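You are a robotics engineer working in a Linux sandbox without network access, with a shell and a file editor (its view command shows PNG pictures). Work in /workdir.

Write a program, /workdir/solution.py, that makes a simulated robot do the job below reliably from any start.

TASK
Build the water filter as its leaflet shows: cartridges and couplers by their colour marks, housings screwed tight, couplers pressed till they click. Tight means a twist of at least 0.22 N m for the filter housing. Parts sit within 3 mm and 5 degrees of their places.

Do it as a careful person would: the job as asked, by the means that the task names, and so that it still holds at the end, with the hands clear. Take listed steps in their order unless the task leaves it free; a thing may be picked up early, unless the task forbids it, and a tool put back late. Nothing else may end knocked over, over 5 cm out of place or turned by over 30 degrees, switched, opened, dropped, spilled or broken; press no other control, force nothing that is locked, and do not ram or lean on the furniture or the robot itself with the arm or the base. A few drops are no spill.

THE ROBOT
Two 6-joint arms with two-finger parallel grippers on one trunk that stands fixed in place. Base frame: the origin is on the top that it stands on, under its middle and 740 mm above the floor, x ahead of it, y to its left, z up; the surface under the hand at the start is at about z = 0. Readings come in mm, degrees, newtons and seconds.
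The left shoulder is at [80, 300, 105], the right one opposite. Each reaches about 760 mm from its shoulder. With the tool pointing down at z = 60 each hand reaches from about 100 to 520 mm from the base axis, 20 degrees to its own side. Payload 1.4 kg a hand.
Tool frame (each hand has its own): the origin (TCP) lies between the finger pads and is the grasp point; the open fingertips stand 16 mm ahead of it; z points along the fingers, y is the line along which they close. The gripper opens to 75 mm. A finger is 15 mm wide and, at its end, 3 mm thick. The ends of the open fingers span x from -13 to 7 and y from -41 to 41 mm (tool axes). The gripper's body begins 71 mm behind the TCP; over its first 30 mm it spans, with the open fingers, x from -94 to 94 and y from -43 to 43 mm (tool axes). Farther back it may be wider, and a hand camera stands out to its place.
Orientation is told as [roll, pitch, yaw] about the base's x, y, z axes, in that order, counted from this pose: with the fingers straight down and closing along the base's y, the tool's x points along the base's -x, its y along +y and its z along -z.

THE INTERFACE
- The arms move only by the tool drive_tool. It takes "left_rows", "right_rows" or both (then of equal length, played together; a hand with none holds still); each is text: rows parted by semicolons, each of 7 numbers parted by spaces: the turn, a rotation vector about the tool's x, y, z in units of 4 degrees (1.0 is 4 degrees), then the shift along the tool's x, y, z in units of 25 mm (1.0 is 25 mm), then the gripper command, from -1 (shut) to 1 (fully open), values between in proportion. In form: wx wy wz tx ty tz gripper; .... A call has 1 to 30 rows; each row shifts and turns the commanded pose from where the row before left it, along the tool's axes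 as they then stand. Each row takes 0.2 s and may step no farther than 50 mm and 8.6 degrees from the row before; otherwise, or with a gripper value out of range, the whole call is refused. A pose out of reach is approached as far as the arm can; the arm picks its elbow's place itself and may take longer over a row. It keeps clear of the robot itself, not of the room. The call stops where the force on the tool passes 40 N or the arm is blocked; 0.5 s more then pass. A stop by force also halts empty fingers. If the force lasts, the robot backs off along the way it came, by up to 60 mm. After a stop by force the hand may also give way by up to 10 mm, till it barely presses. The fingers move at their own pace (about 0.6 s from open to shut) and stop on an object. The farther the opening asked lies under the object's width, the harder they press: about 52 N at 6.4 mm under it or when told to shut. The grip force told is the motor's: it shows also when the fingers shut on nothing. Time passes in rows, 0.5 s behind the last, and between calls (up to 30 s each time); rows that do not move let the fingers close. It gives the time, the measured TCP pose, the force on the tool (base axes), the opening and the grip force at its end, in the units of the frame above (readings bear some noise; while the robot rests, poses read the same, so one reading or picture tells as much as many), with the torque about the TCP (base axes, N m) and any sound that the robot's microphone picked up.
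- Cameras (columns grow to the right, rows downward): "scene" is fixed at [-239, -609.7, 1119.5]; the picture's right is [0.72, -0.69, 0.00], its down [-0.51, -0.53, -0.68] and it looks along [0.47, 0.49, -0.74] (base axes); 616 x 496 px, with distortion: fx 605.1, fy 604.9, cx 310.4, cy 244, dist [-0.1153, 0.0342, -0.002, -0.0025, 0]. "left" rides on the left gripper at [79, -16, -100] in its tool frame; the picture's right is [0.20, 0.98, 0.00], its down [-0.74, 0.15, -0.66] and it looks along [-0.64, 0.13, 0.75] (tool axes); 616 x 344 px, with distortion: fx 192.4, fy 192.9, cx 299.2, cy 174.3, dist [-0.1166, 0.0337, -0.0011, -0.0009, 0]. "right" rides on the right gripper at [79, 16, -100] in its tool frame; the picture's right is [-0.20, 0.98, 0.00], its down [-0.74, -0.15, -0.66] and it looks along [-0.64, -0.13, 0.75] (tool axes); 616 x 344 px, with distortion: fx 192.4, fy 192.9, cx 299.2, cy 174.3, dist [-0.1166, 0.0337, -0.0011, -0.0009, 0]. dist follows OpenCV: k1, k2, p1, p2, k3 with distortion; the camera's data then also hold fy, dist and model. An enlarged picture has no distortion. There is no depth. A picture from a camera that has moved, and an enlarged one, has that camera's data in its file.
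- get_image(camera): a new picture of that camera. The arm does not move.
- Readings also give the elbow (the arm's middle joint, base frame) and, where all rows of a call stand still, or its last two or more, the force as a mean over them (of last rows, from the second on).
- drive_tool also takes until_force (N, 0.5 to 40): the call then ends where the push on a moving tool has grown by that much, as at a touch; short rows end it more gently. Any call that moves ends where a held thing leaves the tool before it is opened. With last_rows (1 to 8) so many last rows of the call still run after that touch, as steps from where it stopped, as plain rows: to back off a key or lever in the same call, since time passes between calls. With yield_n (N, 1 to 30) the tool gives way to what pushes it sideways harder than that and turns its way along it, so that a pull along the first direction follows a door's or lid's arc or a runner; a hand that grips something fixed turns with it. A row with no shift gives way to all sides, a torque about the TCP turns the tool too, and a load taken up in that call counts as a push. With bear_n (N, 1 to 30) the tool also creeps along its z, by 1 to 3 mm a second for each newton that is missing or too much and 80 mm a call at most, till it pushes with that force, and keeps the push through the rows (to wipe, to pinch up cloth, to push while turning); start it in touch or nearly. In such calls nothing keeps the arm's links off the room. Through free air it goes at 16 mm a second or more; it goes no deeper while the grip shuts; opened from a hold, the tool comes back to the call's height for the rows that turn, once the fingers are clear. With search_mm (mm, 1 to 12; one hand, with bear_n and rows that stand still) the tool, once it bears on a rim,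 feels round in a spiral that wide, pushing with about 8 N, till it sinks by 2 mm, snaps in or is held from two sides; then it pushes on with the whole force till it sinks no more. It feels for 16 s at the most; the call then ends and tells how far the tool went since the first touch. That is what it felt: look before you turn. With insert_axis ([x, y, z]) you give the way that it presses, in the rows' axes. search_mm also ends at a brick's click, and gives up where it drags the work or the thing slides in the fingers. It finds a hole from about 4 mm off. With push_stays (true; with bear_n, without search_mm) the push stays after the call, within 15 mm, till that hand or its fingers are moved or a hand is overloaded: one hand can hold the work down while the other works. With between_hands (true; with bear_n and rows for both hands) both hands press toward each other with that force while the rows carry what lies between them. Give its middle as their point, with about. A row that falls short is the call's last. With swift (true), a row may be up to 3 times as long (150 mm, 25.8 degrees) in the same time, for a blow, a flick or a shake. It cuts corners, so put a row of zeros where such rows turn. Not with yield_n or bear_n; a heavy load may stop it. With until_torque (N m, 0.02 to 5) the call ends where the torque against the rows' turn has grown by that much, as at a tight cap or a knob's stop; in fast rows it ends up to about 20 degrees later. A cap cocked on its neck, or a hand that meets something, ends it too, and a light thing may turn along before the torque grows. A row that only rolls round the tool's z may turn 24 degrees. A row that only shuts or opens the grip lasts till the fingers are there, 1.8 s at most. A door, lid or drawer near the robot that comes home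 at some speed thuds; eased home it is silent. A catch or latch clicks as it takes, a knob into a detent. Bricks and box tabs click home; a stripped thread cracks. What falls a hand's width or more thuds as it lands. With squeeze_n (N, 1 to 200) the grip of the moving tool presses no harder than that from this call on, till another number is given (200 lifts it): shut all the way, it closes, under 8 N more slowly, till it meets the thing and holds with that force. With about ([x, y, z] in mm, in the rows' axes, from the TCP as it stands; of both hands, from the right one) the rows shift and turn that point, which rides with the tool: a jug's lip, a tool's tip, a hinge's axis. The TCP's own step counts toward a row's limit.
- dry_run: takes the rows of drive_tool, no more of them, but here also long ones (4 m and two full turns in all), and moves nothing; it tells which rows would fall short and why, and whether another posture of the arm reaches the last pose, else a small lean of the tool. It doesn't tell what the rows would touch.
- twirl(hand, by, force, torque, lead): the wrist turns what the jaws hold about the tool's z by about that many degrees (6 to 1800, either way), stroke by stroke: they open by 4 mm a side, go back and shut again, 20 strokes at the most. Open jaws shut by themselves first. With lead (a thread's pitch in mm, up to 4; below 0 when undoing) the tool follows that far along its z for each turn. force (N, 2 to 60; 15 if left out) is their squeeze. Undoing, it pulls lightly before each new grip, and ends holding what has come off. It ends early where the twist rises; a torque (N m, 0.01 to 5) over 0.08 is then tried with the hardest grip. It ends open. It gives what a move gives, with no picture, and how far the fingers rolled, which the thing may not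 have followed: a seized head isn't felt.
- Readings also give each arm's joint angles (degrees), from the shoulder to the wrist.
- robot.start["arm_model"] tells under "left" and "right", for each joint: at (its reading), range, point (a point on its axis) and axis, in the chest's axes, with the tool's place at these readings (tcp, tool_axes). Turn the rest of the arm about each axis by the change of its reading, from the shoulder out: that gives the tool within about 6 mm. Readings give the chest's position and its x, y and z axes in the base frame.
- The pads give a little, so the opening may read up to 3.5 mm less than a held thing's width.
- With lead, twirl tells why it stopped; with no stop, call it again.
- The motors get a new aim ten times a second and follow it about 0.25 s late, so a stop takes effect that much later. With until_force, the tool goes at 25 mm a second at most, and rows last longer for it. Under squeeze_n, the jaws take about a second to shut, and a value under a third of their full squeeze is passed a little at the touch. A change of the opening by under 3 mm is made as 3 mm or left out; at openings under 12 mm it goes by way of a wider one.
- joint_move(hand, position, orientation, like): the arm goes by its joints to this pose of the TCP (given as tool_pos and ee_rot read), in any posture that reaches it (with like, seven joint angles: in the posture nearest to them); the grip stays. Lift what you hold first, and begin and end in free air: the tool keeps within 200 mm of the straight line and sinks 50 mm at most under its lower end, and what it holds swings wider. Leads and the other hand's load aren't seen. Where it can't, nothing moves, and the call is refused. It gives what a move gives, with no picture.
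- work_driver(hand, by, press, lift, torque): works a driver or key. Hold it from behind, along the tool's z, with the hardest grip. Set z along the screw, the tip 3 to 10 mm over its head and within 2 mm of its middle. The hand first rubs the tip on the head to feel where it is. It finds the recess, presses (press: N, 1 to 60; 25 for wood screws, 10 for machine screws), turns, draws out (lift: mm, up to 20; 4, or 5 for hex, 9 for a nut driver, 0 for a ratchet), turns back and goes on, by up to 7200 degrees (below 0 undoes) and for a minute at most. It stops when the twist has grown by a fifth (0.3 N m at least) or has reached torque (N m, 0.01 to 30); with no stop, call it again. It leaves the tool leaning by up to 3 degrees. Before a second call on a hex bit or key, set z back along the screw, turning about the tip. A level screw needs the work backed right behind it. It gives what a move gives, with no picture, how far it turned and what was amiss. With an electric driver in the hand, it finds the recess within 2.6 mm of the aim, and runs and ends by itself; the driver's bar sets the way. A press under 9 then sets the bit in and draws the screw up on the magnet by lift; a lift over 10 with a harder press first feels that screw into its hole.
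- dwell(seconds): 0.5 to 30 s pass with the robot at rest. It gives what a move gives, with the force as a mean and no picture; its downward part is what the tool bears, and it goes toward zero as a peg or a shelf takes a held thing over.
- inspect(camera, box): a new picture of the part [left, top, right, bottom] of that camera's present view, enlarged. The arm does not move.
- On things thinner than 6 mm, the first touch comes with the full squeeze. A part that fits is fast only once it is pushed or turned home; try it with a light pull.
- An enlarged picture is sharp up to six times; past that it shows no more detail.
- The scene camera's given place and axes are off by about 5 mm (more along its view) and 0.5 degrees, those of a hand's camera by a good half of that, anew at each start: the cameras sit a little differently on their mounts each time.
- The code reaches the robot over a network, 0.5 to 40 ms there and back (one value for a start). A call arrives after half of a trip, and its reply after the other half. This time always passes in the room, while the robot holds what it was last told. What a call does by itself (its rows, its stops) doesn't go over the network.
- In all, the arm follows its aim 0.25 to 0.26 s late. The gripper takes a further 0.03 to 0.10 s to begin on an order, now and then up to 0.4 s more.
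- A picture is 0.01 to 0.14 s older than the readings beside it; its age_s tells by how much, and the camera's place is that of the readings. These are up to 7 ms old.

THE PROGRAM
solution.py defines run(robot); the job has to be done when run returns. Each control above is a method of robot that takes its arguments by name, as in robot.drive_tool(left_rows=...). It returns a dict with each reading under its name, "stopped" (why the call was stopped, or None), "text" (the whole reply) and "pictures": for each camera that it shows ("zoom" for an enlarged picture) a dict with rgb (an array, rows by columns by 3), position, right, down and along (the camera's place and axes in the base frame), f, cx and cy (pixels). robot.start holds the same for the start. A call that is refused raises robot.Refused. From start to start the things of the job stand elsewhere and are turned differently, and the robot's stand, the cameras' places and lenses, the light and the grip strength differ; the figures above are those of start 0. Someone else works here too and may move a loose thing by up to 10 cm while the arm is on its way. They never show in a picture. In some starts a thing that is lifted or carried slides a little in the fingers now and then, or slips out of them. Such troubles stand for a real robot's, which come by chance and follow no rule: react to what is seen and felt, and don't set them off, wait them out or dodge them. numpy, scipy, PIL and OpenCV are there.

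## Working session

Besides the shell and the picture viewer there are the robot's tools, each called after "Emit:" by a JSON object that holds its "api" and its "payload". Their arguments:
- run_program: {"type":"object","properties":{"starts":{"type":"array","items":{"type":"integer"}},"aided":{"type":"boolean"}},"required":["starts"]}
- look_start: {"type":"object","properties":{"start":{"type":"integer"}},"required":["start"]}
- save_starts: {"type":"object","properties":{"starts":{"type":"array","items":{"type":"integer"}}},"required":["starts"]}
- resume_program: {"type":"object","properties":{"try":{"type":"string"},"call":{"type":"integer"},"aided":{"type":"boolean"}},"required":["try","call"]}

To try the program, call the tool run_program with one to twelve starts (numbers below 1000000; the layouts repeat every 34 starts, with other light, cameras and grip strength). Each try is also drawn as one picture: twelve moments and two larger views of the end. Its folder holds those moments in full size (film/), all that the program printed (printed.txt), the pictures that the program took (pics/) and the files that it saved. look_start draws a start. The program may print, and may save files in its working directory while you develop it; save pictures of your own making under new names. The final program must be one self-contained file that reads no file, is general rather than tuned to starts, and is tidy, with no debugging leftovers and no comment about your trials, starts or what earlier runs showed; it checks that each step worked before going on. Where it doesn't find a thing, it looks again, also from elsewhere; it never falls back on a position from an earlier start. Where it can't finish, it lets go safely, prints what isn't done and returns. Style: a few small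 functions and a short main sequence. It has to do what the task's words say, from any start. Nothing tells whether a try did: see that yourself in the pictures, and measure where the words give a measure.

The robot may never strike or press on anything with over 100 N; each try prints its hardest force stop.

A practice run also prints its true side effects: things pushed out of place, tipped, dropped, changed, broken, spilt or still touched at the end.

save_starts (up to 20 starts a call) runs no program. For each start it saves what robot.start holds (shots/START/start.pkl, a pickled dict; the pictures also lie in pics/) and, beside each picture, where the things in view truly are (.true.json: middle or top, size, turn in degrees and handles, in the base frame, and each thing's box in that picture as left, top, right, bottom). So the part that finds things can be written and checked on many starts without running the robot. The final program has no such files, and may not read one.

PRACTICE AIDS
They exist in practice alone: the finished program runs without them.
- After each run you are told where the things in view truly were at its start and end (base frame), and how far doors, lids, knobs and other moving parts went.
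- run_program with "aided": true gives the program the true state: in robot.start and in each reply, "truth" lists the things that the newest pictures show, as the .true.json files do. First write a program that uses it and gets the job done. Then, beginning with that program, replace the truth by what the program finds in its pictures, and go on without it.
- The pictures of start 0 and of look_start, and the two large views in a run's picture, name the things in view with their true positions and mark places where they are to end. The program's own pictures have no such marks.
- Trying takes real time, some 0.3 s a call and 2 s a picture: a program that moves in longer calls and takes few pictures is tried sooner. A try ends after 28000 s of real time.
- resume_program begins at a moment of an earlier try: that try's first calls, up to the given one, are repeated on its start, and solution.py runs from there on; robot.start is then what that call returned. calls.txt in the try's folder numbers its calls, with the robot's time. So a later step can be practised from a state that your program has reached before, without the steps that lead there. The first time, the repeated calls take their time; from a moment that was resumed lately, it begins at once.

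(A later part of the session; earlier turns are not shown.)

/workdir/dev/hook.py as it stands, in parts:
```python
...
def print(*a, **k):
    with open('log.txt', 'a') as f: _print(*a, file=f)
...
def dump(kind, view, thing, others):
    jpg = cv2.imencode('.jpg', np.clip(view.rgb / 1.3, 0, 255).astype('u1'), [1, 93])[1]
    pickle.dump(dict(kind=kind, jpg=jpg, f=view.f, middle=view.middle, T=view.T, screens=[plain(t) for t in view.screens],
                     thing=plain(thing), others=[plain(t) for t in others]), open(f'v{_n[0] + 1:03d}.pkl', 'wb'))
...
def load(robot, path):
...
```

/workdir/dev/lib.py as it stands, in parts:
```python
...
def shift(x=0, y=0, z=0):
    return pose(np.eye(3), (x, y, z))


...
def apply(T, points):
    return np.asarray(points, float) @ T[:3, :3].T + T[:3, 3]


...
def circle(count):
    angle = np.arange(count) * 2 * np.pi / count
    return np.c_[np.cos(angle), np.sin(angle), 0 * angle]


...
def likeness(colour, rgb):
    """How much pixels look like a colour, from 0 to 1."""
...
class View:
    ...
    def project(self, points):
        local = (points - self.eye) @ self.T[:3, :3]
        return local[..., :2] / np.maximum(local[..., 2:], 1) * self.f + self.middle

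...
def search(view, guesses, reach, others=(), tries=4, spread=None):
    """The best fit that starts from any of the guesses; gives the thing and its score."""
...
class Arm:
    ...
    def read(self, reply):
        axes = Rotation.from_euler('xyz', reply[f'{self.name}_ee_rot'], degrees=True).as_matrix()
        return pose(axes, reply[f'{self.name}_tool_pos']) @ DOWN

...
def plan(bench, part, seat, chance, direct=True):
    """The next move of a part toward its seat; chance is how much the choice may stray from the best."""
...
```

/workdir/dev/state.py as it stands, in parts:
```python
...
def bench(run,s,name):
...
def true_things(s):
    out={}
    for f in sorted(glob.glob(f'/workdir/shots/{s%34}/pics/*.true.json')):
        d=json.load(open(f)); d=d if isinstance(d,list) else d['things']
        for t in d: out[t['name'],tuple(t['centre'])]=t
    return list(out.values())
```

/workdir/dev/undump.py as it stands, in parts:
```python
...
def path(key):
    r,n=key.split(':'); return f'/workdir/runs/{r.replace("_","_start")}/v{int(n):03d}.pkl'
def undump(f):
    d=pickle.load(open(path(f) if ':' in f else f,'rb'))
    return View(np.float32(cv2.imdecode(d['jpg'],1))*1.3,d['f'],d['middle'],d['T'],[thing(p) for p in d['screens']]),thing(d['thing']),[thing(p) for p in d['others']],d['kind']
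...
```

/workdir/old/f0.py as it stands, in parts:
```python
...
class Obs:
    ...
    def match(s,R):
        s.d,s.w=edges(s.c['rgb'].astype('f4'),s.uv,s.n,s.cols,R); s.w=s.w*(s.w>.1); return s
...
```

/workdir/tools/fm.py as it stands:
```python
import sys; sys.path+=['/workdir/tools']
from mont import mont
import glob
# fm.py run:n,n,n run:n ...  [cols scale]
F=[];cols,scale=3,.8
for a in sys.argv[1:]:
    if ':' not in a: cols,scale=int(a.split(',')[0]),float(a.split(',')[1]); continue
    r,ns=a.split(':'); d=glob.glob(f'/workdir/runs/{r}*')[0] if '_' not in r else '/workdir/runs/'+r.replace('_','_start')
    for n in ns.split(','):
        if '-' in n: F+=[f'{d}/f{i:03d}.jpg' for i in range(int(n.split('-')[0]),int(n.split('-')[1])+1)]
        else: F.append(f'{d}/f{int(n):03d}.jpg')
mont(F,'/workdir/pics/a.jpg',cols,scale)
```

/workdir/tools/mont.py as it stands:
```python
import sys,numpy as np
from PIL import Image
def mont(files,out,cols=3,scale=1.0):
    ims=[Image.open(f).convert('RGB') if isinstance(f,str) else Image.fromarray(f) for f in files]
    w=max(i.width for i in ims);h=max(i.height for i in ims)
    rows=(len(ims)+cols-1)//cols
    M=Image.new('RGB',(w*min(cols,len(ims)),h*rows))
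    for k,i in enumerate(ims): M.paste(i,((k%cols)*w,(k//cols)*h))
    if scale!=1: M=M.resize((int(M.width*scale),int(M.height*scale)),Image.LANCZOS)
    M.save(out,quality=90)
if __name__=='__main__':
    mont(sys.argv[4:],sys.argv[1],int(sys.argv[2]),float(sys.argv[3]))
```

View /workdir/pics/a.jpg

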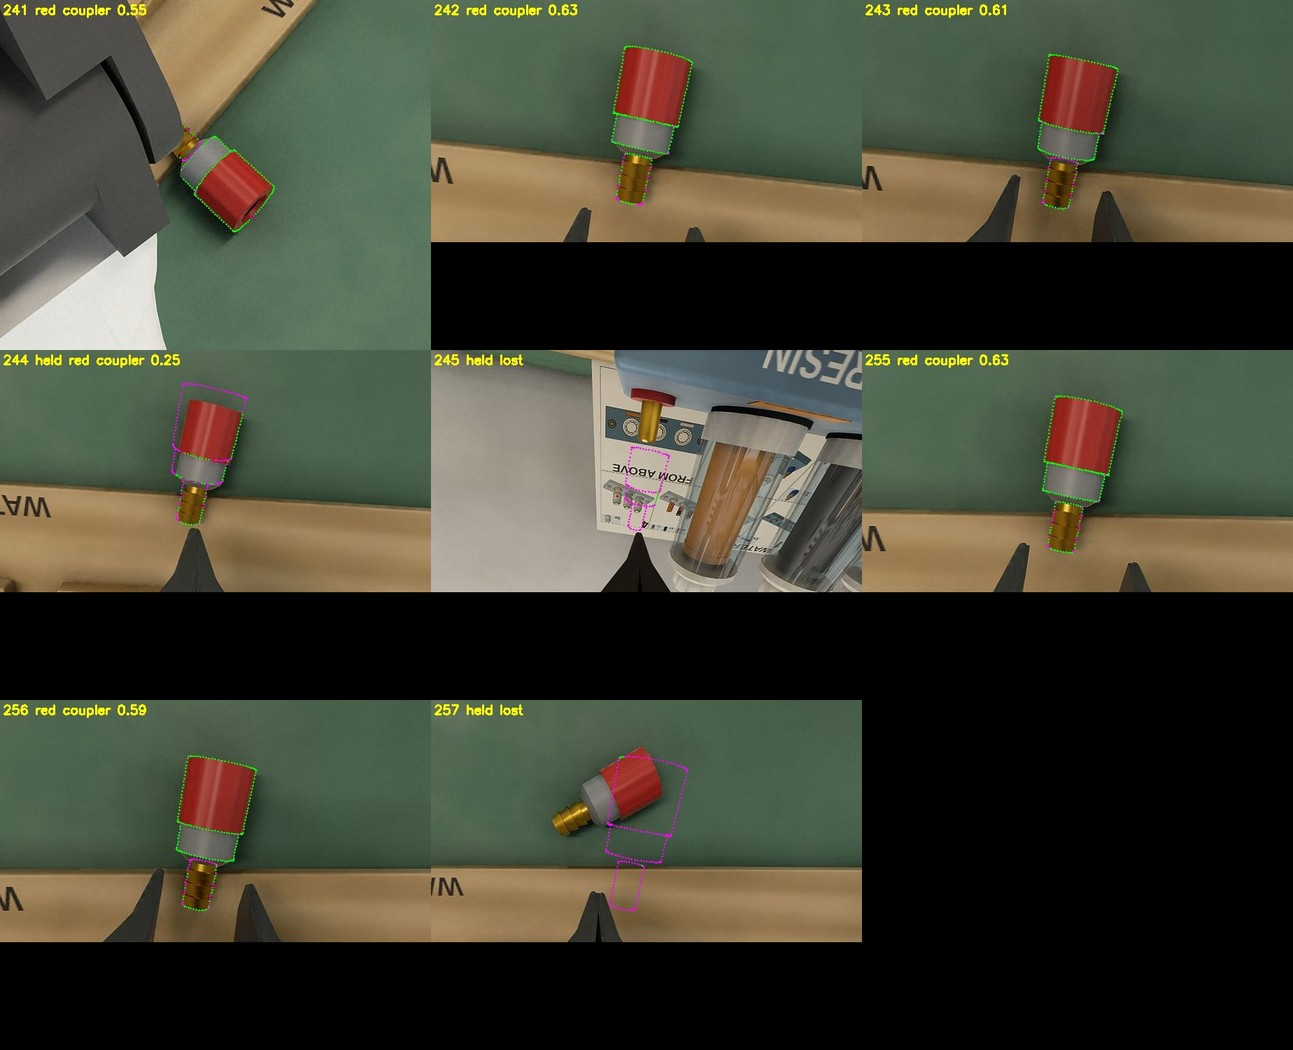

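```bash
cd /workdir && python3 -c "
import pickle
s=pickle.load(open('shots/0/start.pkl','rb'))
print(s['arm_model']['left']['range'])
"; sed -n '/^\[533s/,/^\[959s/p' runs/051_start41/log.txt | cut -c1-160 | tail -40; grep -n "black cartridge" runs/051_start41/log.txt | head -8 | cut -c1-160; ls runs/051_start41/film | tail -3
```

```text
[[-148.0, 173.0], [-88.0, 118.0], [0.0, 0.0], [2.0, 175.0], [-88.0, 88.0], [2.0, 178.0], [-118.0, 118.0]]
  f183 blue coupler n1 s0.52 at [ 273.2 -140.9   21.1] moved [-0.  -0.  -0.3] lean 89.9
  f184 red coupler n1 s0.56 at [271.6 181.6  34.3] moved [ 0.2  0.2 -1.1] lean 0.5
[834s cpu124] survey ['black cartridge']
  f185 black cartridge n1 s0.50 at [604.1 298.3  18.5] moved [-0.1 -0.2 -0.3] lean 90.5
  f186 black cartridge n13 s0.50 at [604.1 298.2  18.7] moved [ -0.2  -0.2 -28.8] lean 90.5
  f187 black cartridge n1 s0.39 at [356.6 136.9  27.9] moved [-0.5  0.1 -0.1] lean 86.3
  f188 black cartridge n13 s0.32 at [345.1 131.5  59.5] moved [-12.   -5.4 -28.5] lean 87.9
  f189 black cartridge n1 s0.43 at [ 357.1 -114.    28.1] moved [-0.4 -0.5 -0. ] lean 93.9
  f190 black cartridge n13 s0.34 at [ 379.6 -139.2   60.5] moved [ 22.1 -25.7 -27.5] lean 87.1
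  f191 black cartridge n1 s0.50 at [604.1 298.3  18.5] moved [-0.2 -0.2 -0.1] lean 90.5
  f192 black cartridge n13 s0.50 at [604.  298.2  18.7] moved [ -0.3  -0.3 -28.8] lean 90.6
  f193 black cartridge n1 s0.39 at [356.5 136.9  28.1] moved [-0.5 -0.  -0.1] lean 86.4
  f194 black cartridge n13 s0.32 at [345.  131.5  59.6] moved [-12.   -5.4 -28.4] lean 87.8
  f195 black cartridge n1 s0.43 at [ 357.1 -114.    28.1] moved [-0.4 -0.5  0. ] lean 93.8
  f196 black cartridge n13 s0.34 at [ 379.7 -139.3   60.4] moved [ 22.2 -25.7 -27.6] lean 87.2
  f197 black cartridge n1 s0.24 at [207.  627.6  16.2] moved [-4.3  0.6 -1.3] lean 91.4
  f198 black cartridge n13 s0.23 at [204.7 627.1  18.2] moved [ -6.5   0.  -29.3] lean 90.3
  f199 black cartridge n1 s0.38 at [360.1  41.9  27.9] moved [ 0.3 -2.1 -0.4] lean 88.7
  f200 black cartridge n13 s0.33 at [357.3  47.3  55.4] moved [ -2.6   3.2 -32.6] lean 90.6
  f201 black cartridge n1 s0.37 at [358.5  65.5  43.7] moved [  1.6  16.6 -12.4] lean 89.8
  f202 black cartridge n13 s0.31 at [357.8  59.6  50.4] moved [  0.9  10.7 -37.6] lean 94.4
  f203 black cartridge n1 s0.38 at [ 225.1 -569.3   16.7] moved [-2.1 -6.8  0.3] lean 93.4
  f204 black cartridge n13 s0.38 at [ 223.3 -564.1   19.4] moved [ -3.9  -1.6 -28.1] lean 92.5
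  f205 black cartridge n1 s0.32 at [ 452.2 -556.9   17.3] moved [ 3.1 -1.7 -0.7] lean 87.8
  f206 black cartridge n13 s0.32 at [ 444.8 -555.7   18.3] moved [ -4.3  -0.6 -29.2] lean 88.6
  f207 black cartridge n1 s0.31 at [ 460.9 -557.7   16.6] moved [-8.1 -2.7 -1.4] lean 85.9
  f208 black cartridge n13 s0.32 at [ 529.9 -585.8   25.4] moved [ 60.9 -30.8 -22.1] lean 87.3
  f209 black cartridge n1 s0.32 at [ 655.1 -590.2   21.3] moved [2.8 0.2 0.8] lean 84.1
  f210 black cartridge n13 s0.32 at [ 660.  -592.    19.7] moved [  7.7  -1.5 -27.8] lean 88.4
  f211 black cartridge n1 s0.48 at [605.  296.7  16.7] moved [ 2.7  3.6 -0.4] lean 89.3
  f212 black cartridge n13 s0.48 at [603.8 295.6  17.4] moved [  1.5   2.4 -30.1] lean 90.9
  f213 black cartridge n1 s0.41 at [ 351.6 -118.7   32.1] moved [-1.8 -0.9  3.6] lean 90.0
  f214 black cartridge n13 s0.41 at [ 352.  -118.7   31.5] moved [ -1.4  -0.9 -25. ] lean 90.0
  f215 black cartridge n1 s0.44 at [346.8 -26.1  36.8] moved [-4.1 -4.4  6.3] lean 88.0
  f216 black cartridge n13 s0.44 at [347.  -26.   36.5] moved [ -3.9  -4.3 -20. ] lean 87.7
  f217 black cartridge n1 s0.45 at [601.  294.3  17.7] moved [ 2.7  2.1 -0.1] lean 91.1
  f218 black cartridge n13 s0.45 at [600.9 294.2  17.8] moved [  2.6   1.9 -29.7] lean 91.1
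  f219 black cartridge n1 s0.44 at [577.4 271.1  31.3] moved [-2.5 -3.2  2.7] lean 93.6
  f220 black cartridge n13 s0.44 at [595.5 288.9  20.8] moved [ 15.5  14.6 -26.7] lean 88.3
[959s] TROUBLE in install: Trouble no black cartridge can be found and brought to its place < cheapest < install
10:[38s cpu3] survey ['white cartridge', 'black cartridge', 'orange cartridge', 'white housing', 'white housing', 'white housing', 'blue coupler', 'red coupler'
11:  f8 black cartridge n1 s0.49 at [604.1 298.3  18.6] moved [-0.1 -0.2 -0.2] lean 90.5
12:  f9 black cartridge n13 s0.50 at [603.9 298.2  18.9] moved [ -0.3  -0.3 -28.6] lean 90.6
13:  f10 black cartridge n1 s0.39 at [356.5 136.9  28.2] moved [-0.5  0.   0. ] lean 86.4
14:  f11 black cartridge n13 s0.32 at [345.1 131.5  59.3] moved [-11.9  -5.3 -28.7] lean 87.8
15:  f12 black cartridge n1 s0.43 at [ 357.  -114.    28.2] moved [-0.4 -0.5 -0. ] lean 93.8
16:  f13 black cartridge n13 s0.34 at [ 379.6 -139.2   60.5] moved [ 22.2 -25.7 -27.5] lean 86.9
81:[327s cpu53] survey ['black cartridge']
09_1467s.png
10_1807s.png
11_2187s.png
```

Emit:
{"api": "look_start", "payload": {"start": 41}}

```text
clock: 0.0
left_tool_pos: [398.8, 293.6, 113.3]
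left_ee_rot: [-0.8, 0.3, 0.3]
left_force: [1.4, 0.3, -1.0]
left_ft_torque: [0.05, -0.01, 0.04]
left_opening: 75.0
left_grasp_force: 0.0
left_joint angles: [0.6, 25.1, 0.0, 76.5, 78.6, 89.2, 0.9]
left_elbow: [192.0, 298.9, 343.8]
right_tool_pos: [398.3, -294.0, 121.2]
right_ee_rot: [0.7, 1.1, -0.5]
right_force: [0.7, 0.5, -0.3]
right_ft_torque: [0.0, 0.0, -0.02]
right_opening: 75.0
right_grasp_force: 0.1
right_joint angles: [0.5, 25.9, 0.0, 73.7, 81.4, 89.3, 1.0]
right_elbow: [194.7, -299.1, 343.0]
chest position: [0.1, 0.1, 105.0]
chest axes: [[1.0, 0.0, 0.0], [0.0, 1.0, 0.0], [0.0, 0.0, 1.0]]
pictures: runs/052_start41/pics/000_scene.png, runs/052_start41/pics/000_right.png, runs/052_start41/pics/000_left.png
```

View /workdir/runs/052_start41/pics/000_scene.png

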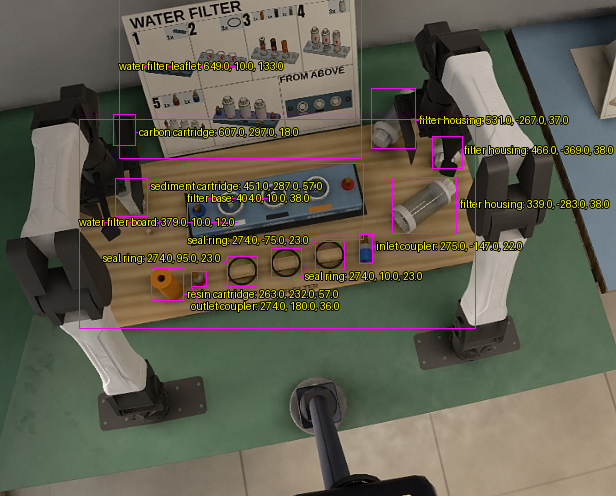

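```bash
cd /workdir && python3 tools/fm.py 051_41:8,12,211,217,215,213 3,0.7
```

```text
(no output)
```

View /workdir/pics/a.jpg

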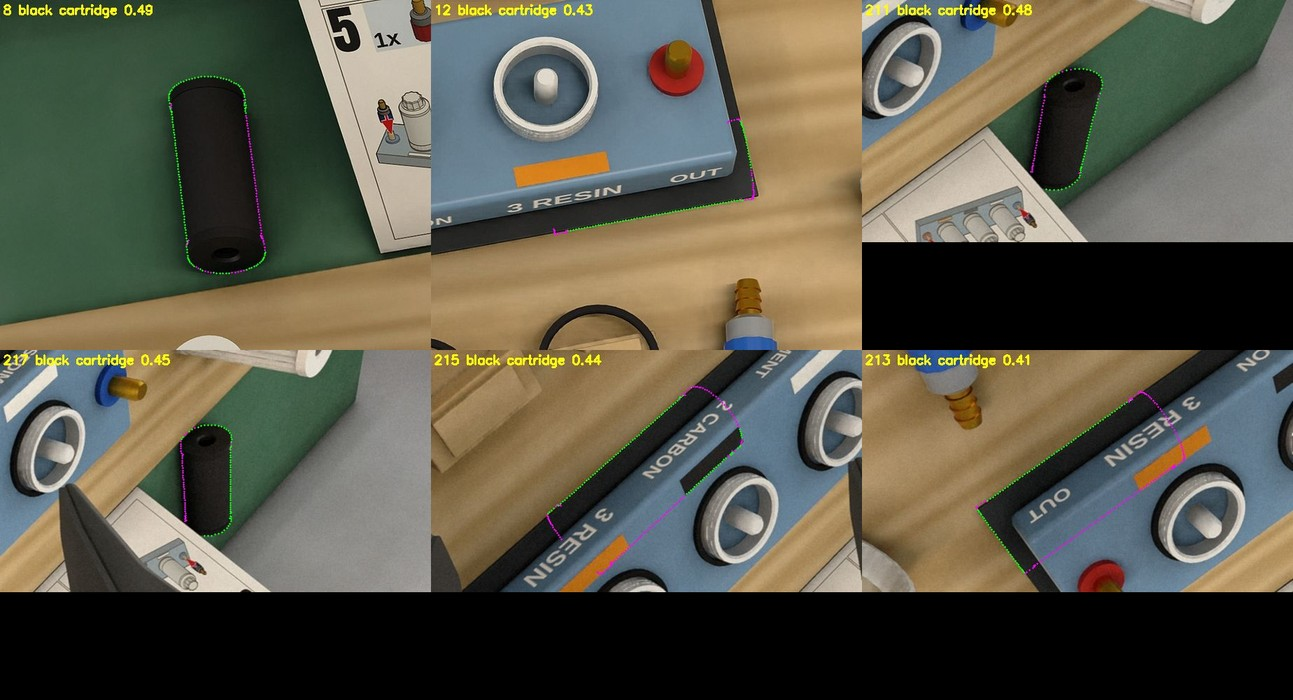

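```bash
cd /workdir/dev && cat undump.py && cat > ev5.py <<'EOF'
from state import *
import sys,re
NAME={'black cartridge':'carbon cartridge','white cartridge':'sediment cartridge','orange cartridge':'resin cartridge','white housing':'filter housing','blue coupler':'inlet coupler','red coupler':'outlet coupler'}
def filled(view, part):
    solid=max(part.solids,key=lambda s:s.z1-s.z0)
    points=apply(part.T,np.vstack([solid.outer*0.55*circle(6)+(0,0,z) for z in np.linspace(solid.z0,solid.z1,8)[1:-1]]))
    px=view.project(points)
    rgb=cv2.remap(view.rgb,np.float32(px)[None],None,cv2.INTER_LINEAR)[0]
    return likeness(solid.colour,rgb).mean()
rows=[]
for d in sorted(glob.glob('/workdir/runs/0[45][159]_start*')):
    run,s=re.search(r'(\d+)_start(\d+)',d).groups(); s=int(s)
    if run not in('049','051','045'): continue
    tr=true_things(s); insurvey=False
    for l in open(d+'/log.txt'):
        if l.startswith('['): insurvey=' survey ' in l
        m=re.match(r'  f(\d+) (\w+ (?:cartridge|coupler)) n1 s([\d.]+) at \[(.*?)\]',l)
        if insurvey and m:
            c=np.array(m[4].split(),float); t=[x for x in tr if x['name']==NAME[m[2]]]
            if not t: continue
            ok=norm(c[:2]-t[0]['centre'][:2])<25
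            try: kind,view,thing,others=undump(f'{run}_{s}:{m[1]}')[:4]
            except Exception as e: print('err',e); continue
            f,sc=search(view,[thing],15,others)
            rows.append((m[2],ok,sc,filled(view,f),f'{run}_{s}:{m[1]}',c))
pickle.dump(rows,open('ev5.pkl','wb'))
EOF
python3 - <<'EOF'
import sys; sys.path.insert(0,'/workdir/dev')
from undump import *
print(undump('051_41:8'))
EOF
```

```text
import sys,pickle,glob,re,importlib,os; sys.path+=['/workdir/dev','/workdir/tools']
import numpy as np, cv2
from mont import mont
np.set_printoptions(precision=2,suppress=True,linewidth=170)
L=importlib.import_module(os.environ.get('LIB','lib')); globals().update({k:v for k,v in vars(L).items() if not k.startswith('__')})
PROTO={t.name:t for t in (make_base(),make_board(),make_fittings(),make_leaflet(),make_stand(),*make_parts())}
def thing(p):
    n,e,T=p
    if n=='base' and e:
        class B: base=PROTO['base'].at(T); seated=staticmethod(lambda:[seat(PROTO[k],s) for k,s in e])
        return Bench.assembly(B)
    return (Thing('arm',[Balls(e)]) if n=='balls' else make_fingers(e) if n=='fingers' else PROTO[n]).at(T)
def seat(p,s): p=p.at(None); p.seat=s; return p
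def path(key):
    r,n=key.split(':'); return f'/workdir/runs/{r.replace("_","_start")}/v{int(n):03d}.pkl'
def undump(f):
    d=pickle.load(open(path(f) if ':' in f else f,'rb'))
    return View(np.float32(cv2.imdecode(d['jpg'],1))*1.3,d['f'],d['middle'],d['T'],[thing(p) for p in d['screens']]),thing(d['thing']),[thing(p) for p in d['others']],d['kind']
def index(pattern):
    """key, kind, name, hand?, old score, guesses"""
    out=[]
    for d in sorted(glob.glob(f'/workdir/runs/{pattern}')):
        lines={int(m[1]):m[2] for m in re.finditer(r'^  f(\d+) (.*)',open(d+'/log.txt').read(),re.M)}
        for f in sorted(glob.glob(d+'/v*.pkl')):
            n=int(f.split('/v')[-1][:-4]); x=pickle.load(open(f,'rb')); l=lines.get(n,''); s=re.search(r' s(\d\.\d+)',l); g=re.search(r' n(\d+) ',l)
            out.append((d.split('/')[-1].replace('_start','_')+f':{n}',x['kind'],x['thing'][0],any(p[0]=='fingers' for p in x['screens']),float(s[1]) if s else 0,int(g[1]) if g else 1))
    return out
def pic(view,things,others=(),txt=''):
    im=np.ascontiguousarray(np.clip(view.rgb,0,255).astype('u1'))
    for t in things:
        p,u,n,c,_=outline(view,t,[*others,*view.screens])
        if len(u)==0: continue
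        d,w=match_edges(view,u,n,c,2)
        for a,b,e in zip(u,w,d): cv2.circle(im,(int(a[0]+.5),int(a[1]+.5)),1,(0,255,0) if b>.25 and abs(e)<1.5 else (255,0,255),-1)
    cv2.putText(im,txt,(4,20),0,.6,(255,255,0),2); return im
def show(ims,cols=3,scale=.9): mont(ims,'/workdir/pics/a.jpg',cols,scale)
(<lib.View object at 0x7f1901a142f0>, <lib.Part object at 0x7f19019e9130>, [<lib.Thing object at 0x7f1901fa6450>, <lib.Thing object at 0x7f19019e9220>, <lib.Thing object at 0x7f19019e9310>, <lib.Thing object at 0x7f190af0c2f0>, <lib.Thing object at 0x7f1901fb25f0>, <lib.Part object at 0x7f1901fb2510>, <lib.Part object at 0x7f1901fb2430>, <lib.Part object at 0x7f191c6b31e0>], 'search')
```

```bash
cd /workdir/dev && sed -i 's/try: kind,view,thing,others=undump(f.{run}_{s}:{m\[1\]}.)\[:4\]/try: view,thing,others,kind=undump(f"{run}_{s}:{m[1]}")/' ev5.py && time python3 ev5.py 2>&1 | tail -3; python3 - <<'EOF'
import pickle,numpy as np
rows=pickle.load(open('/workdir/dev/ev5.pkl','rb'))
for name in sorted({r[0] for r in rows}):
    t=[r for r in rows if r[0]==name and r[1]]; f=[r for r in rows if r[0]==name and not r[1]]
    print(name,len(t),len(f))
    print('  true low score',[(round(r[2],2),round(float(r[3]),2),r[4]) for r in sorted(t,key=lambda r:r[2])[:5]])
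    print('  true low fill',[(round(r[2],2),round(float(r[3]),2),r[4]) for r in sorted(t,key=lambda r:r[3])[:4]])
    print('  false high score',[(round(r[2],2),round(float(r[3]),2),r[4]) for r in sorted(f,key=lambda r:-r[2])[:5]])
    print('  false high prod',[(round(r[2],2),round(float(r[3]),2),r[4]) for r in sorted(f,key=lambda r:-r[2]*r[3])[:6]])
EOF
```

```text
black cartridge 78 208
  true low score [(np.float64(0.21), 0.96, '051_41:315'), (np.float64(0.26), 0.93, '051_41:468'), (np.float64(0.29), 0.96, '051_41:307'), (np.float64(0.31), 0.92, '051_41:238'), (np.float64(0.31), 0.92, '051_41:185')]
  true low fill [(np.float64(0.36), 0.48, '051_41:472'), (np.float64(0.4), 0.6, '051_41:272'), (np.float64(0.82), 0.78, '049_19:8'), (np.float64(0.83), 0.83, '051_47:8')]
  false high score [(np.float64(0.64), 0.94, '049_9:9'), (np.float64(0.59), 0.9, '051_62:9'), (np.float64(0.54), 0.92, '049_11:9'), (np.float64(0.53), 0.95, '045_12:10'), (np.float64(0.52), 0.89, '045_13:9')]
  false high prod [(np.float64(0.64), 0.94, '049_9:9'), (np.float64(0.59), 0.9, '051_62:9'), (np.float64(0.53), 0.95, '045_12:10'), (np.float64(0.54), 0.92, '049_11:9'), (np.float64(0.52), 0.89, '045_13:9'), (np.float64(0.51), 0.85, '049_18:10')]
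blue coupler 61 15
  true low score [(np.float64(0.17), 0.23, '051_63:143'), (np.float64(0.21), 0.31, '051_63:109'), (np.float64(0.22), 0.3, '051_63:58'), (np.float64(0.23), 0.23, '051_61:83'), (np.float64(0.23), 0.22, '051_61:121')]
  true low fill [(np.float64(0.23), 0.22, '051_61:121'), (np.float64(0.23), 0.23, '051_61:83'), (np.float64(0.17), 0.23, '051_63:143'), (np.float64(0.22), 0.3, '051_63:58')]
  false high score [(np.float64(0.47), 0.5, '045_12:271'), (np.float64(0.2), 0.24, '051_63:128'), (np.float64(0.2), 0.23, '051_63:82'), (np.float64(0.2), 0.06, '051_46:255'), (np.float64(0.2), 0.06, '051_46:259')]
  false high prod [(np.float64(0.47), 0.5, '045_12:271'), (np.float64(0.2), 0.57, '045_31:15'), (np.float64(0.19), 0.57, '045_31:128'), (np.float64(0.18), 0.54, '045_31:94'), (np.float64(0.17), 0.54, '045_31:65'), (np.float64(0.2), 0.24, '051_63:128')]
orange cartridge 39 5
  true low score [(np.float64(0.46), 0.99, '045_26:22'), (np.float64(0.5), 0.52, '045_16:14'), (np.float64(0.57), 0.68, '045_16:62'), (np.float64(0.68), 0.88, '051_63:146'), (np.float64(0.69), 0.84, '049_15:14')]
  true low fill [(np.float64(0.5), 0.52, '045_16:14'), (np.float64(0.57), 0.68, '045_16:62'), (np.float64(0.69), 0.84, '049_15:14'), (np.float64(0.75), 0.88, '049_14:14')]
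  false high score [(np.float64(0.32), 0.72, '045_16:64'), (np.float64(0.31), 0.74, '045_16:66'), (np.float64(0.29), 0.56, '045_16:16'), (np.float64(0.24), 0.05, '051_47:15'), (np.float64(0.24), 0.02, '049_14:15')]
  false high prod [(np.float64(0.31), 0.74, '045_16:66'), (np.float64(0.32), 0.72, '045_16:64'), (np.float64(0.29), 0.56, '045_16:16'), (np.float64(0.24), 0.05, '051_47:15'), (np.float64(0.24), 0.02, '049_14:15')]
red coupler 37 23
  true low score [(np.float64(0.18), 0.59, '049_9:15'), (np.float64(0.2), 0.66, '049_9:17'), (np.float64(0.22), 0.19, '051_63:147'), (np.float64(0.42), 0.9, '045_26:24'), (np.float64(0.49), 0.06, '049_15:15')]
  true low fill [(np.float64(0.49), 0.06, '049_15:15'), (np.float64(0.54), 0.18, '051_41:16'), (np.float64(0.22), 0.19, '051_63:147'), (np.float64(0.56), 0.47, '045_7:18')]
  false high score [(np.float64(0.29), 0.48, '045_26:26'), (np.float64(0.28), 0.47, '051_61:15'), (np.float64(0.28), 0.45, '049_20:16'), (np.float64(0.28), 0.42, '049_24:16'), (np.float64(0.25), 0.45, '051_60:17')]
  false high prod [(np.float64(0.29), 0.48, '045_26:26'), (np.float64(0.28), 0.47, '051_61:15'), (np.float64(0.28), 0.45, '049_20:16'), (np.float64(0.28), 0.42, '049_24:16'), (np.float64(0.2), 0.56, '049_15:16'), (np.float64(0.25), 0.45, '051_60:17')]
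white cartridge 42 66
  true low score [(np.float64(0.47), 0.52, '051_60:20'), (np.float64(0.55), 0.6, '051_63:13'), (np.float64(0.7), 0.52, '049_9:20'), (np.float64(0.73), 0.53, '051_60:19'), (np.float64(0.75), 0.47, '045_26:31')]
  true low fill [(np.float64(0.75), 0.47, '045_26:32'), (np.float64(0.75), 0.47, '045_26:30'), (np.float64(0.75), 0.47, '045_26:31'), (np.float64(0.75), 0.48, '049_18:17')]
  false high score [(np.float64(0.58), 0.79, '045_12:19'), (np.float64(0.54), 0.76, '049_14:19'), (np.float64(0.52), 0.67, '045_12:21'), (np.float64(0.47), 0.76, '049_8:20'), (np.float64(0.47), 0.62, '045_16:20')]
  false high prod [(np.float64(0.58), 0.79, '045_12:19'), (np.float64(0.54), 0.76, '049_14:19'), (np.float64(0.44), 0.89, '045_13:21'), (np.float64(0.4), 0.96, '049_19:18'), (np.float64(0.43), 0.83, '051_50:18'), (np.float64(0.47), 0.76, '049_8:20')]
real	0m57.478s
user	0m56.865s
sys	0m1.002s
```

```bash
cd /workdir && python3 tools/fm.py 049_9:9 051_62:9 049_11:9 045_12:10,19 045_13:9 049_14:19 049_8:20 051_63:143 3,0.7
```

```text
(no output)
```

View /workdir/pics/a.jpg

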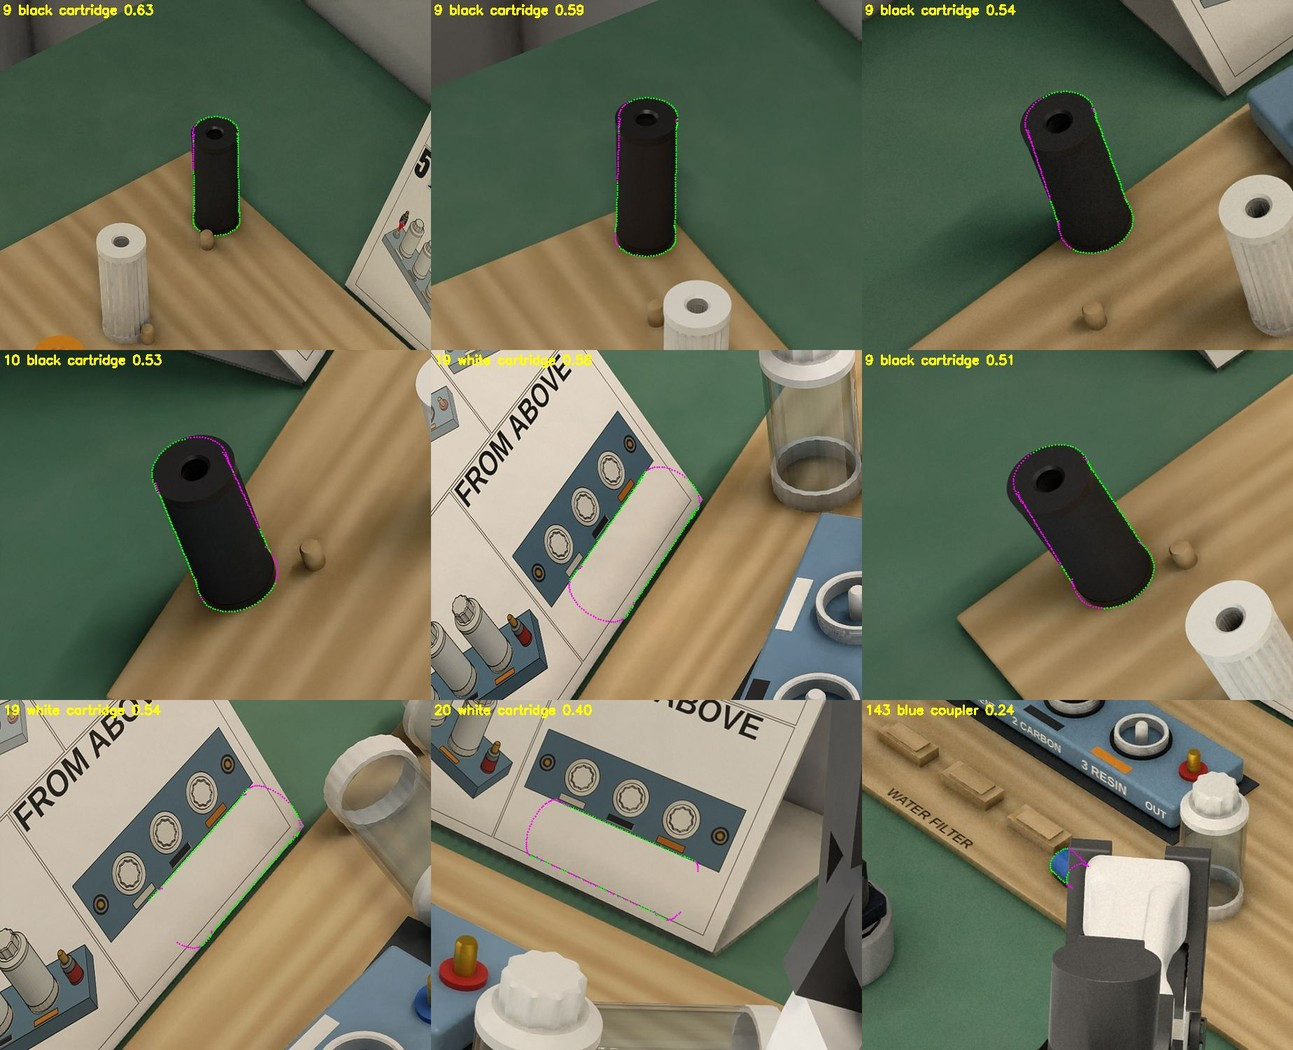

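```bash
cd /workdir/dev && python3 - <<'EOF'
from state import *
rows=pickle.load(open('/workdir/dev/ev5.pkl','rb'))
NAME={'black cartridge':'carbon cartridge','white cartridge':'sediment cartridge'}
for name in NAME:
    out=[]
    for r in rows:
        if r[0]==name:
            s=int(r[4].split('_')[1].split(':')[0]); t=[x for x in true_things(s) if x['name']==NAME[name]][0]
            if norm(r[5][:2]-t['centre'][:2])>90:
                run,n=r[4].split(':'); l=re.search(rf'^  f{n} .* s([\d.]+) ',open(f'/workdir/runs/{run.replace("_","_start")}/log.txt').read(),re.M)
                out.append((float(l[1]),round(float(r[3]),2),r[4],r[5].round().tolist()))
    print(name,len(out))
    for o in sorted(out,key=lambda o:-o[0]*(o[1]>.6))[:8]: print('  ',o)
    print('  by score',sorted(out,key=lambda o:-o[0])[:4])
EOF
```

```text
black cartridge 195
   (0.43, 0.87, '051_41:156', [755.0, -394.0, 21.0])
   (0.42, 0.84, '051_41:317', [559.0, -508.0, 18.0])
   (0.4, 0.92, '051_41:535', [520.0, -547.0, 17.0])
   (0.39, 0.61, '051_65:9', [378.0, 164.0, 26.0])
   (0.38, 0.98, '045_23:9', [210.0, 628.0, 45.0])
   (0.38, 0.92, '051_41:203', [225.0, -569.0, 17.0])
   (0.38, 0.87, '051_46:9', [391.0, 78.0, 28.0])
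   (0.37, 0.92, '051_41:541', [404.0, -447.0, 20.0])
  by score [(0.49, 0.0, '051_41:162', [366.0, -117.0, 30.0]), (0.48, 0.0, '051_41:368', [438.0, 142.0, 28.0]), (0.47, 0.21, '051_41:431', [356.0, -119.0, 28.0]), (0.46, 0.21, '051_41:474', [356.0, 143.0, 29.0])]
white cartridge 64
   (0.58, 0.79, '045_12:19', [552.0, -201.0, 56.0])
   (0.54, 0.76, '049_14:19', [566.0, -132.0, 35.0])
   (0.45, 0.64, '045_0:19', [603.0, 322.0, 19.0])
   (0.45, 0.61, '045_7:22', [586.0, 243.0, 12.0])
   (0.45, 0.65, '049_20:21', [596.0, 323.0, 18.0])
   (0.45, 0.64, '049_20:23', [609.0, 336.0, 6.0])
   (0.45, 0.62, '051_66:17', [596.0, 275.0, 18.0])
   (0.44, 0.61, '049_9:21', [590.0, 279.0, 18.0])
  by score [(0.58, 0.79, '045_12:19', [552.0, -201.0, 56.0]), (0.54, 0.76, '049_14:19', [566.0, -132.0, 35.0]), (0.45, 0.64, '045_0:19', [603.0, 322.0, 19.0]), (0.45, 0.61, '045_7:22', [586.0, 243.0, 12.0])]
```

```bash
cd /workdir/dev && cat world2.py; cat ../tools/ed.py; cat > t1.py <<'EOF'
from state import *
b=bench('051',41,'s04')
view,th,others,_=undump('051_41:8'); f,sc=search(view,[th],15,others); print(f.centre,sc)
p=[p for p in b.parts if p.name=='black cartridge'][0]; p.T=f.T; p.lost=False
for c in (0,1,2):
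    m=plan(b,p,b.base.T@shift(0,0,0),c); print(m.cost,m.arm.name,m.grasp.T[2,3],m.grasp.tilt,m.seating)
EOF
python3 t1.py
```

```text
from state import *
import time
def whole(run,s):
    b=bench(run,s,'s01'); out=[]; t0=time.time()
    for a in b.arms: a.q=a.aim=PARKS[0]; a.T=a.pose(a.q); a.parked=True
    def do(m):
        p=m.part; c=rate(b,m.arm,p,[m.grasp],m.ends,m.seating)[:,0]; p.T=m.ends[c.argmin()]
        return f"{m.arm.name[0]}{m.grasp.T[2,3]:.0f}/{m.grasp.tilt}({m.cost:.0f}){'' if m.seating else ('U' if p.upright else 'L')+'%d,%d'%tuple(p.centre[:2])} "
    room,h=min(((rolling_room(b,p),p) for p in b.parts if p.kind=='housing' and not p.lost),key=lambda x:x[0])
    if room<75:
        m=plan(b,h,b.base.T@shift(z=9),0,False); out.append(f'SEC{room}:'+(do(m) if np.isfinite(m.cost) else 'FAIL '))
    for name,x in steps(b):
        parts=[p for p in b.parts if p.name==name and p.seat is None and not p.lost]
        if not parts: out.append('LOST '); continue
        kind=parts[0].kind; txt=kind[:3]+':'
        for k in range(4):
            try: m=cheapest([plan(b,p,b.base.T@shift(x,0,LET_GO[kind]),0) for p in parts],'')
            except Trouble: txt+='FAIL '; p=parts[0]; break
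            p=m.part; txt+=do(m)
            if m.seating: break
        p.seat=shift(x,0,REST[kind]); p.T=b.base.T@p.seat
        try:
            if kind=='housing': a,g,_,span=plan_strokes(b,p,0); txt+=f'S{span} '
            if kind=='coupler': a,g,_=plan_press(b,p,0); txt+=f'P{a.name[0]}{g.tilt} '
        except Trouble: txt+='NOFIX '
        if kind!='ring' or 'FAIL' in txt or m.cost>5: out.append(txt[4:]+'| ')
    print(s,f'{time.time()-t0:.0f}s',''.join(out),flush=True)
for k in sys.argv[1:]:
    r,s=k.split('_'); whole(r,int(s))
import glob
def sub(*pairs):
    """Replace each old text (must occur exactly once in src/) by the new one."""
    files={f:open(f).read() for f in glob.glob('/workdir/src/*.py')}
    for old,new in zip(pairs[::2],pairs[1::2]):
        hits=[f for f,s in files.items() for _ in range(s.count(old))]
        assert len(hits)==1,(len(hits),old)
        files[hits[0]]=files[hits[0]].replace(old,new)
    for f,s in files.items(): open(f,'w').write(s)
def func(name,new,indent='    ',file='*'):
    """Replace a whole def by new text."""
    import re
    hits=[]
    for f in glob.glob(f'/workdir/src/{file}*.py'):
        s=open(f).read()
        hits+=[(f,s,m) for m in re.finditer(rf'^{indent}def {name}\(.*\n(?:(?:{indent} .*)?\n)*?(?=\n*(?:^{indent}\S|^\S|\Z))',s,re.M)]
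    assert len(hits)==1,(name,len(hits))
    f,s,m=hits[0]; open(f,'w').write(s[:m.start()]+new.lstrip('\n')+s[m.end():])
[603.96 298.2   18.82] 0.4541693094217064
10.225345422585828 left 79.63397459621557 120.0 False
14.242159768935085 left 79.3889086466205 127.2245339599136 False
14.270179953239829 left 79.57420921683709 121.65944638262354 False
```

```bash
cd /workdir && sed -n '65,90p' runs/051_start62/log.txt | cut -c1-170; grep -h "held black ring" runs/051_*/log.txt runs/049_*/log.txt | awk '{print $NF}' | sort -n | uniq -c | head -20 | tr '\n' ' '; python3 tools/fm.py 051_62:51-54,247,248,276,277,278 3,0.7
```

```text
  f54 held lost, opening 25.6
[333s] TROUBLE in carry: Trouble the white housing is not seen in the hand < see_held < see_held < pick < carry
[333s cpu49] free_hand left
   relax free_hand t=332.8 p [515.3 -91.9  81.1] F [-13.5, 7.2, -3.0] M [-0.1, -0.01, 0.0] open 25.6 0.1 lead [-0.12  1.61 -1.12  1.39  0.79 -0.33]
   ! left 334.4 aim-q [-0.08  0.34  0.25  0.45  0.05 -0.13] F [0.3, 0.1, -0.1] stopped in row 1 (left hand): the held thing left the tool; the commanded pose is now the m
[356s cpu49] free_hand right
[356s cpu49] find_base 
  f55 base n34 s0.77 at [395.6 165.9  37.3] moved [-8.9  0.9 -1.1] lean 0.2
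  f56 base n1 s0.84 at [395.9 166.   36.6] moved [ 0.3  0.1 -0.6] lean 0.3
[356s cpu50] secure 
[356s cpu50] install black ring x=0 setbacks=0 state s01 at 356.5
  f57 black ring n1 s0.75 at [267.4 253.8  20.7] moved [ 0.6  1.1 -1.8] lean 0.4
  f58 black ring n1 s0.75 at [265.2 168.5  20.9] moved [ 0.6  1.  -1.6] lean 0.4
  f59 black ring n1 s0.75 at [262.9  83.2  21.2] moved [ 0.4  0.6 -1.3] lean 0.3
  f60 white cartridge n1 s0.81 at [462.1 390.3  57.5] moved [-0.5 -0.8  1. ] lean 0.3
  f61 black cartridge n1 s0.86 at [524.6 542.4  54.9] moved [ 0.9  1.5 -1.6] lean 0.2
  f62 orange cartridge n1 s0.83 at [247.9 433.8  54.6] moved [ 0.6  1.5 -1.9] lean 0.2
  f63 white housing n1 s0.73 at [ 418.9 -185.9   38. ] moved [ 10.5 -11.9   0.3] lean 89.7
  f64 white housing n1 s0.19 at [315.7 -79.4  44.1] moved [4.1 9.1 6.1] lean 95.7
  f65 white housing n25 s0.71 at [337.6 -48.1  36.1] moved [ 26.1  40.5 -36.8] lean 90.7
  f66 blue coupler n1 s0.53 at [241.4  28.6  18.8] moved [ 5.2 -0.2 -2.4] lean 90.1
  f67 red coupler n1 s0.55 at [227.3 355.   17.2] moved [ 1.2  7.2 -4.2] lean 89.6
[356s cpu52] survey ['white housing']
  f68 white housing n1 s0.75 at [ 556.1 -122.8   29.4] moved [ 2.4  0.4 -3.7] lean 90.1
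  f69 white housing n1 s0.36 at [ 506.3 -108.6   31.8] moved [-1.4 -1.   3.3] lean 90.8
  f70 white housing n25 s0.71 at [ 555.9 -122.9   29.9] moved [ 48.1 -15.3 -43. ] lean 90.0
      3 2.6       3 2.7       4 2.9       5 3.1       4 3.4       8 3.5       8 3.6      34 3.7      22 3.8      13 3.9      55 4.0      59 4.1      45 4.2      12 4.3 
```

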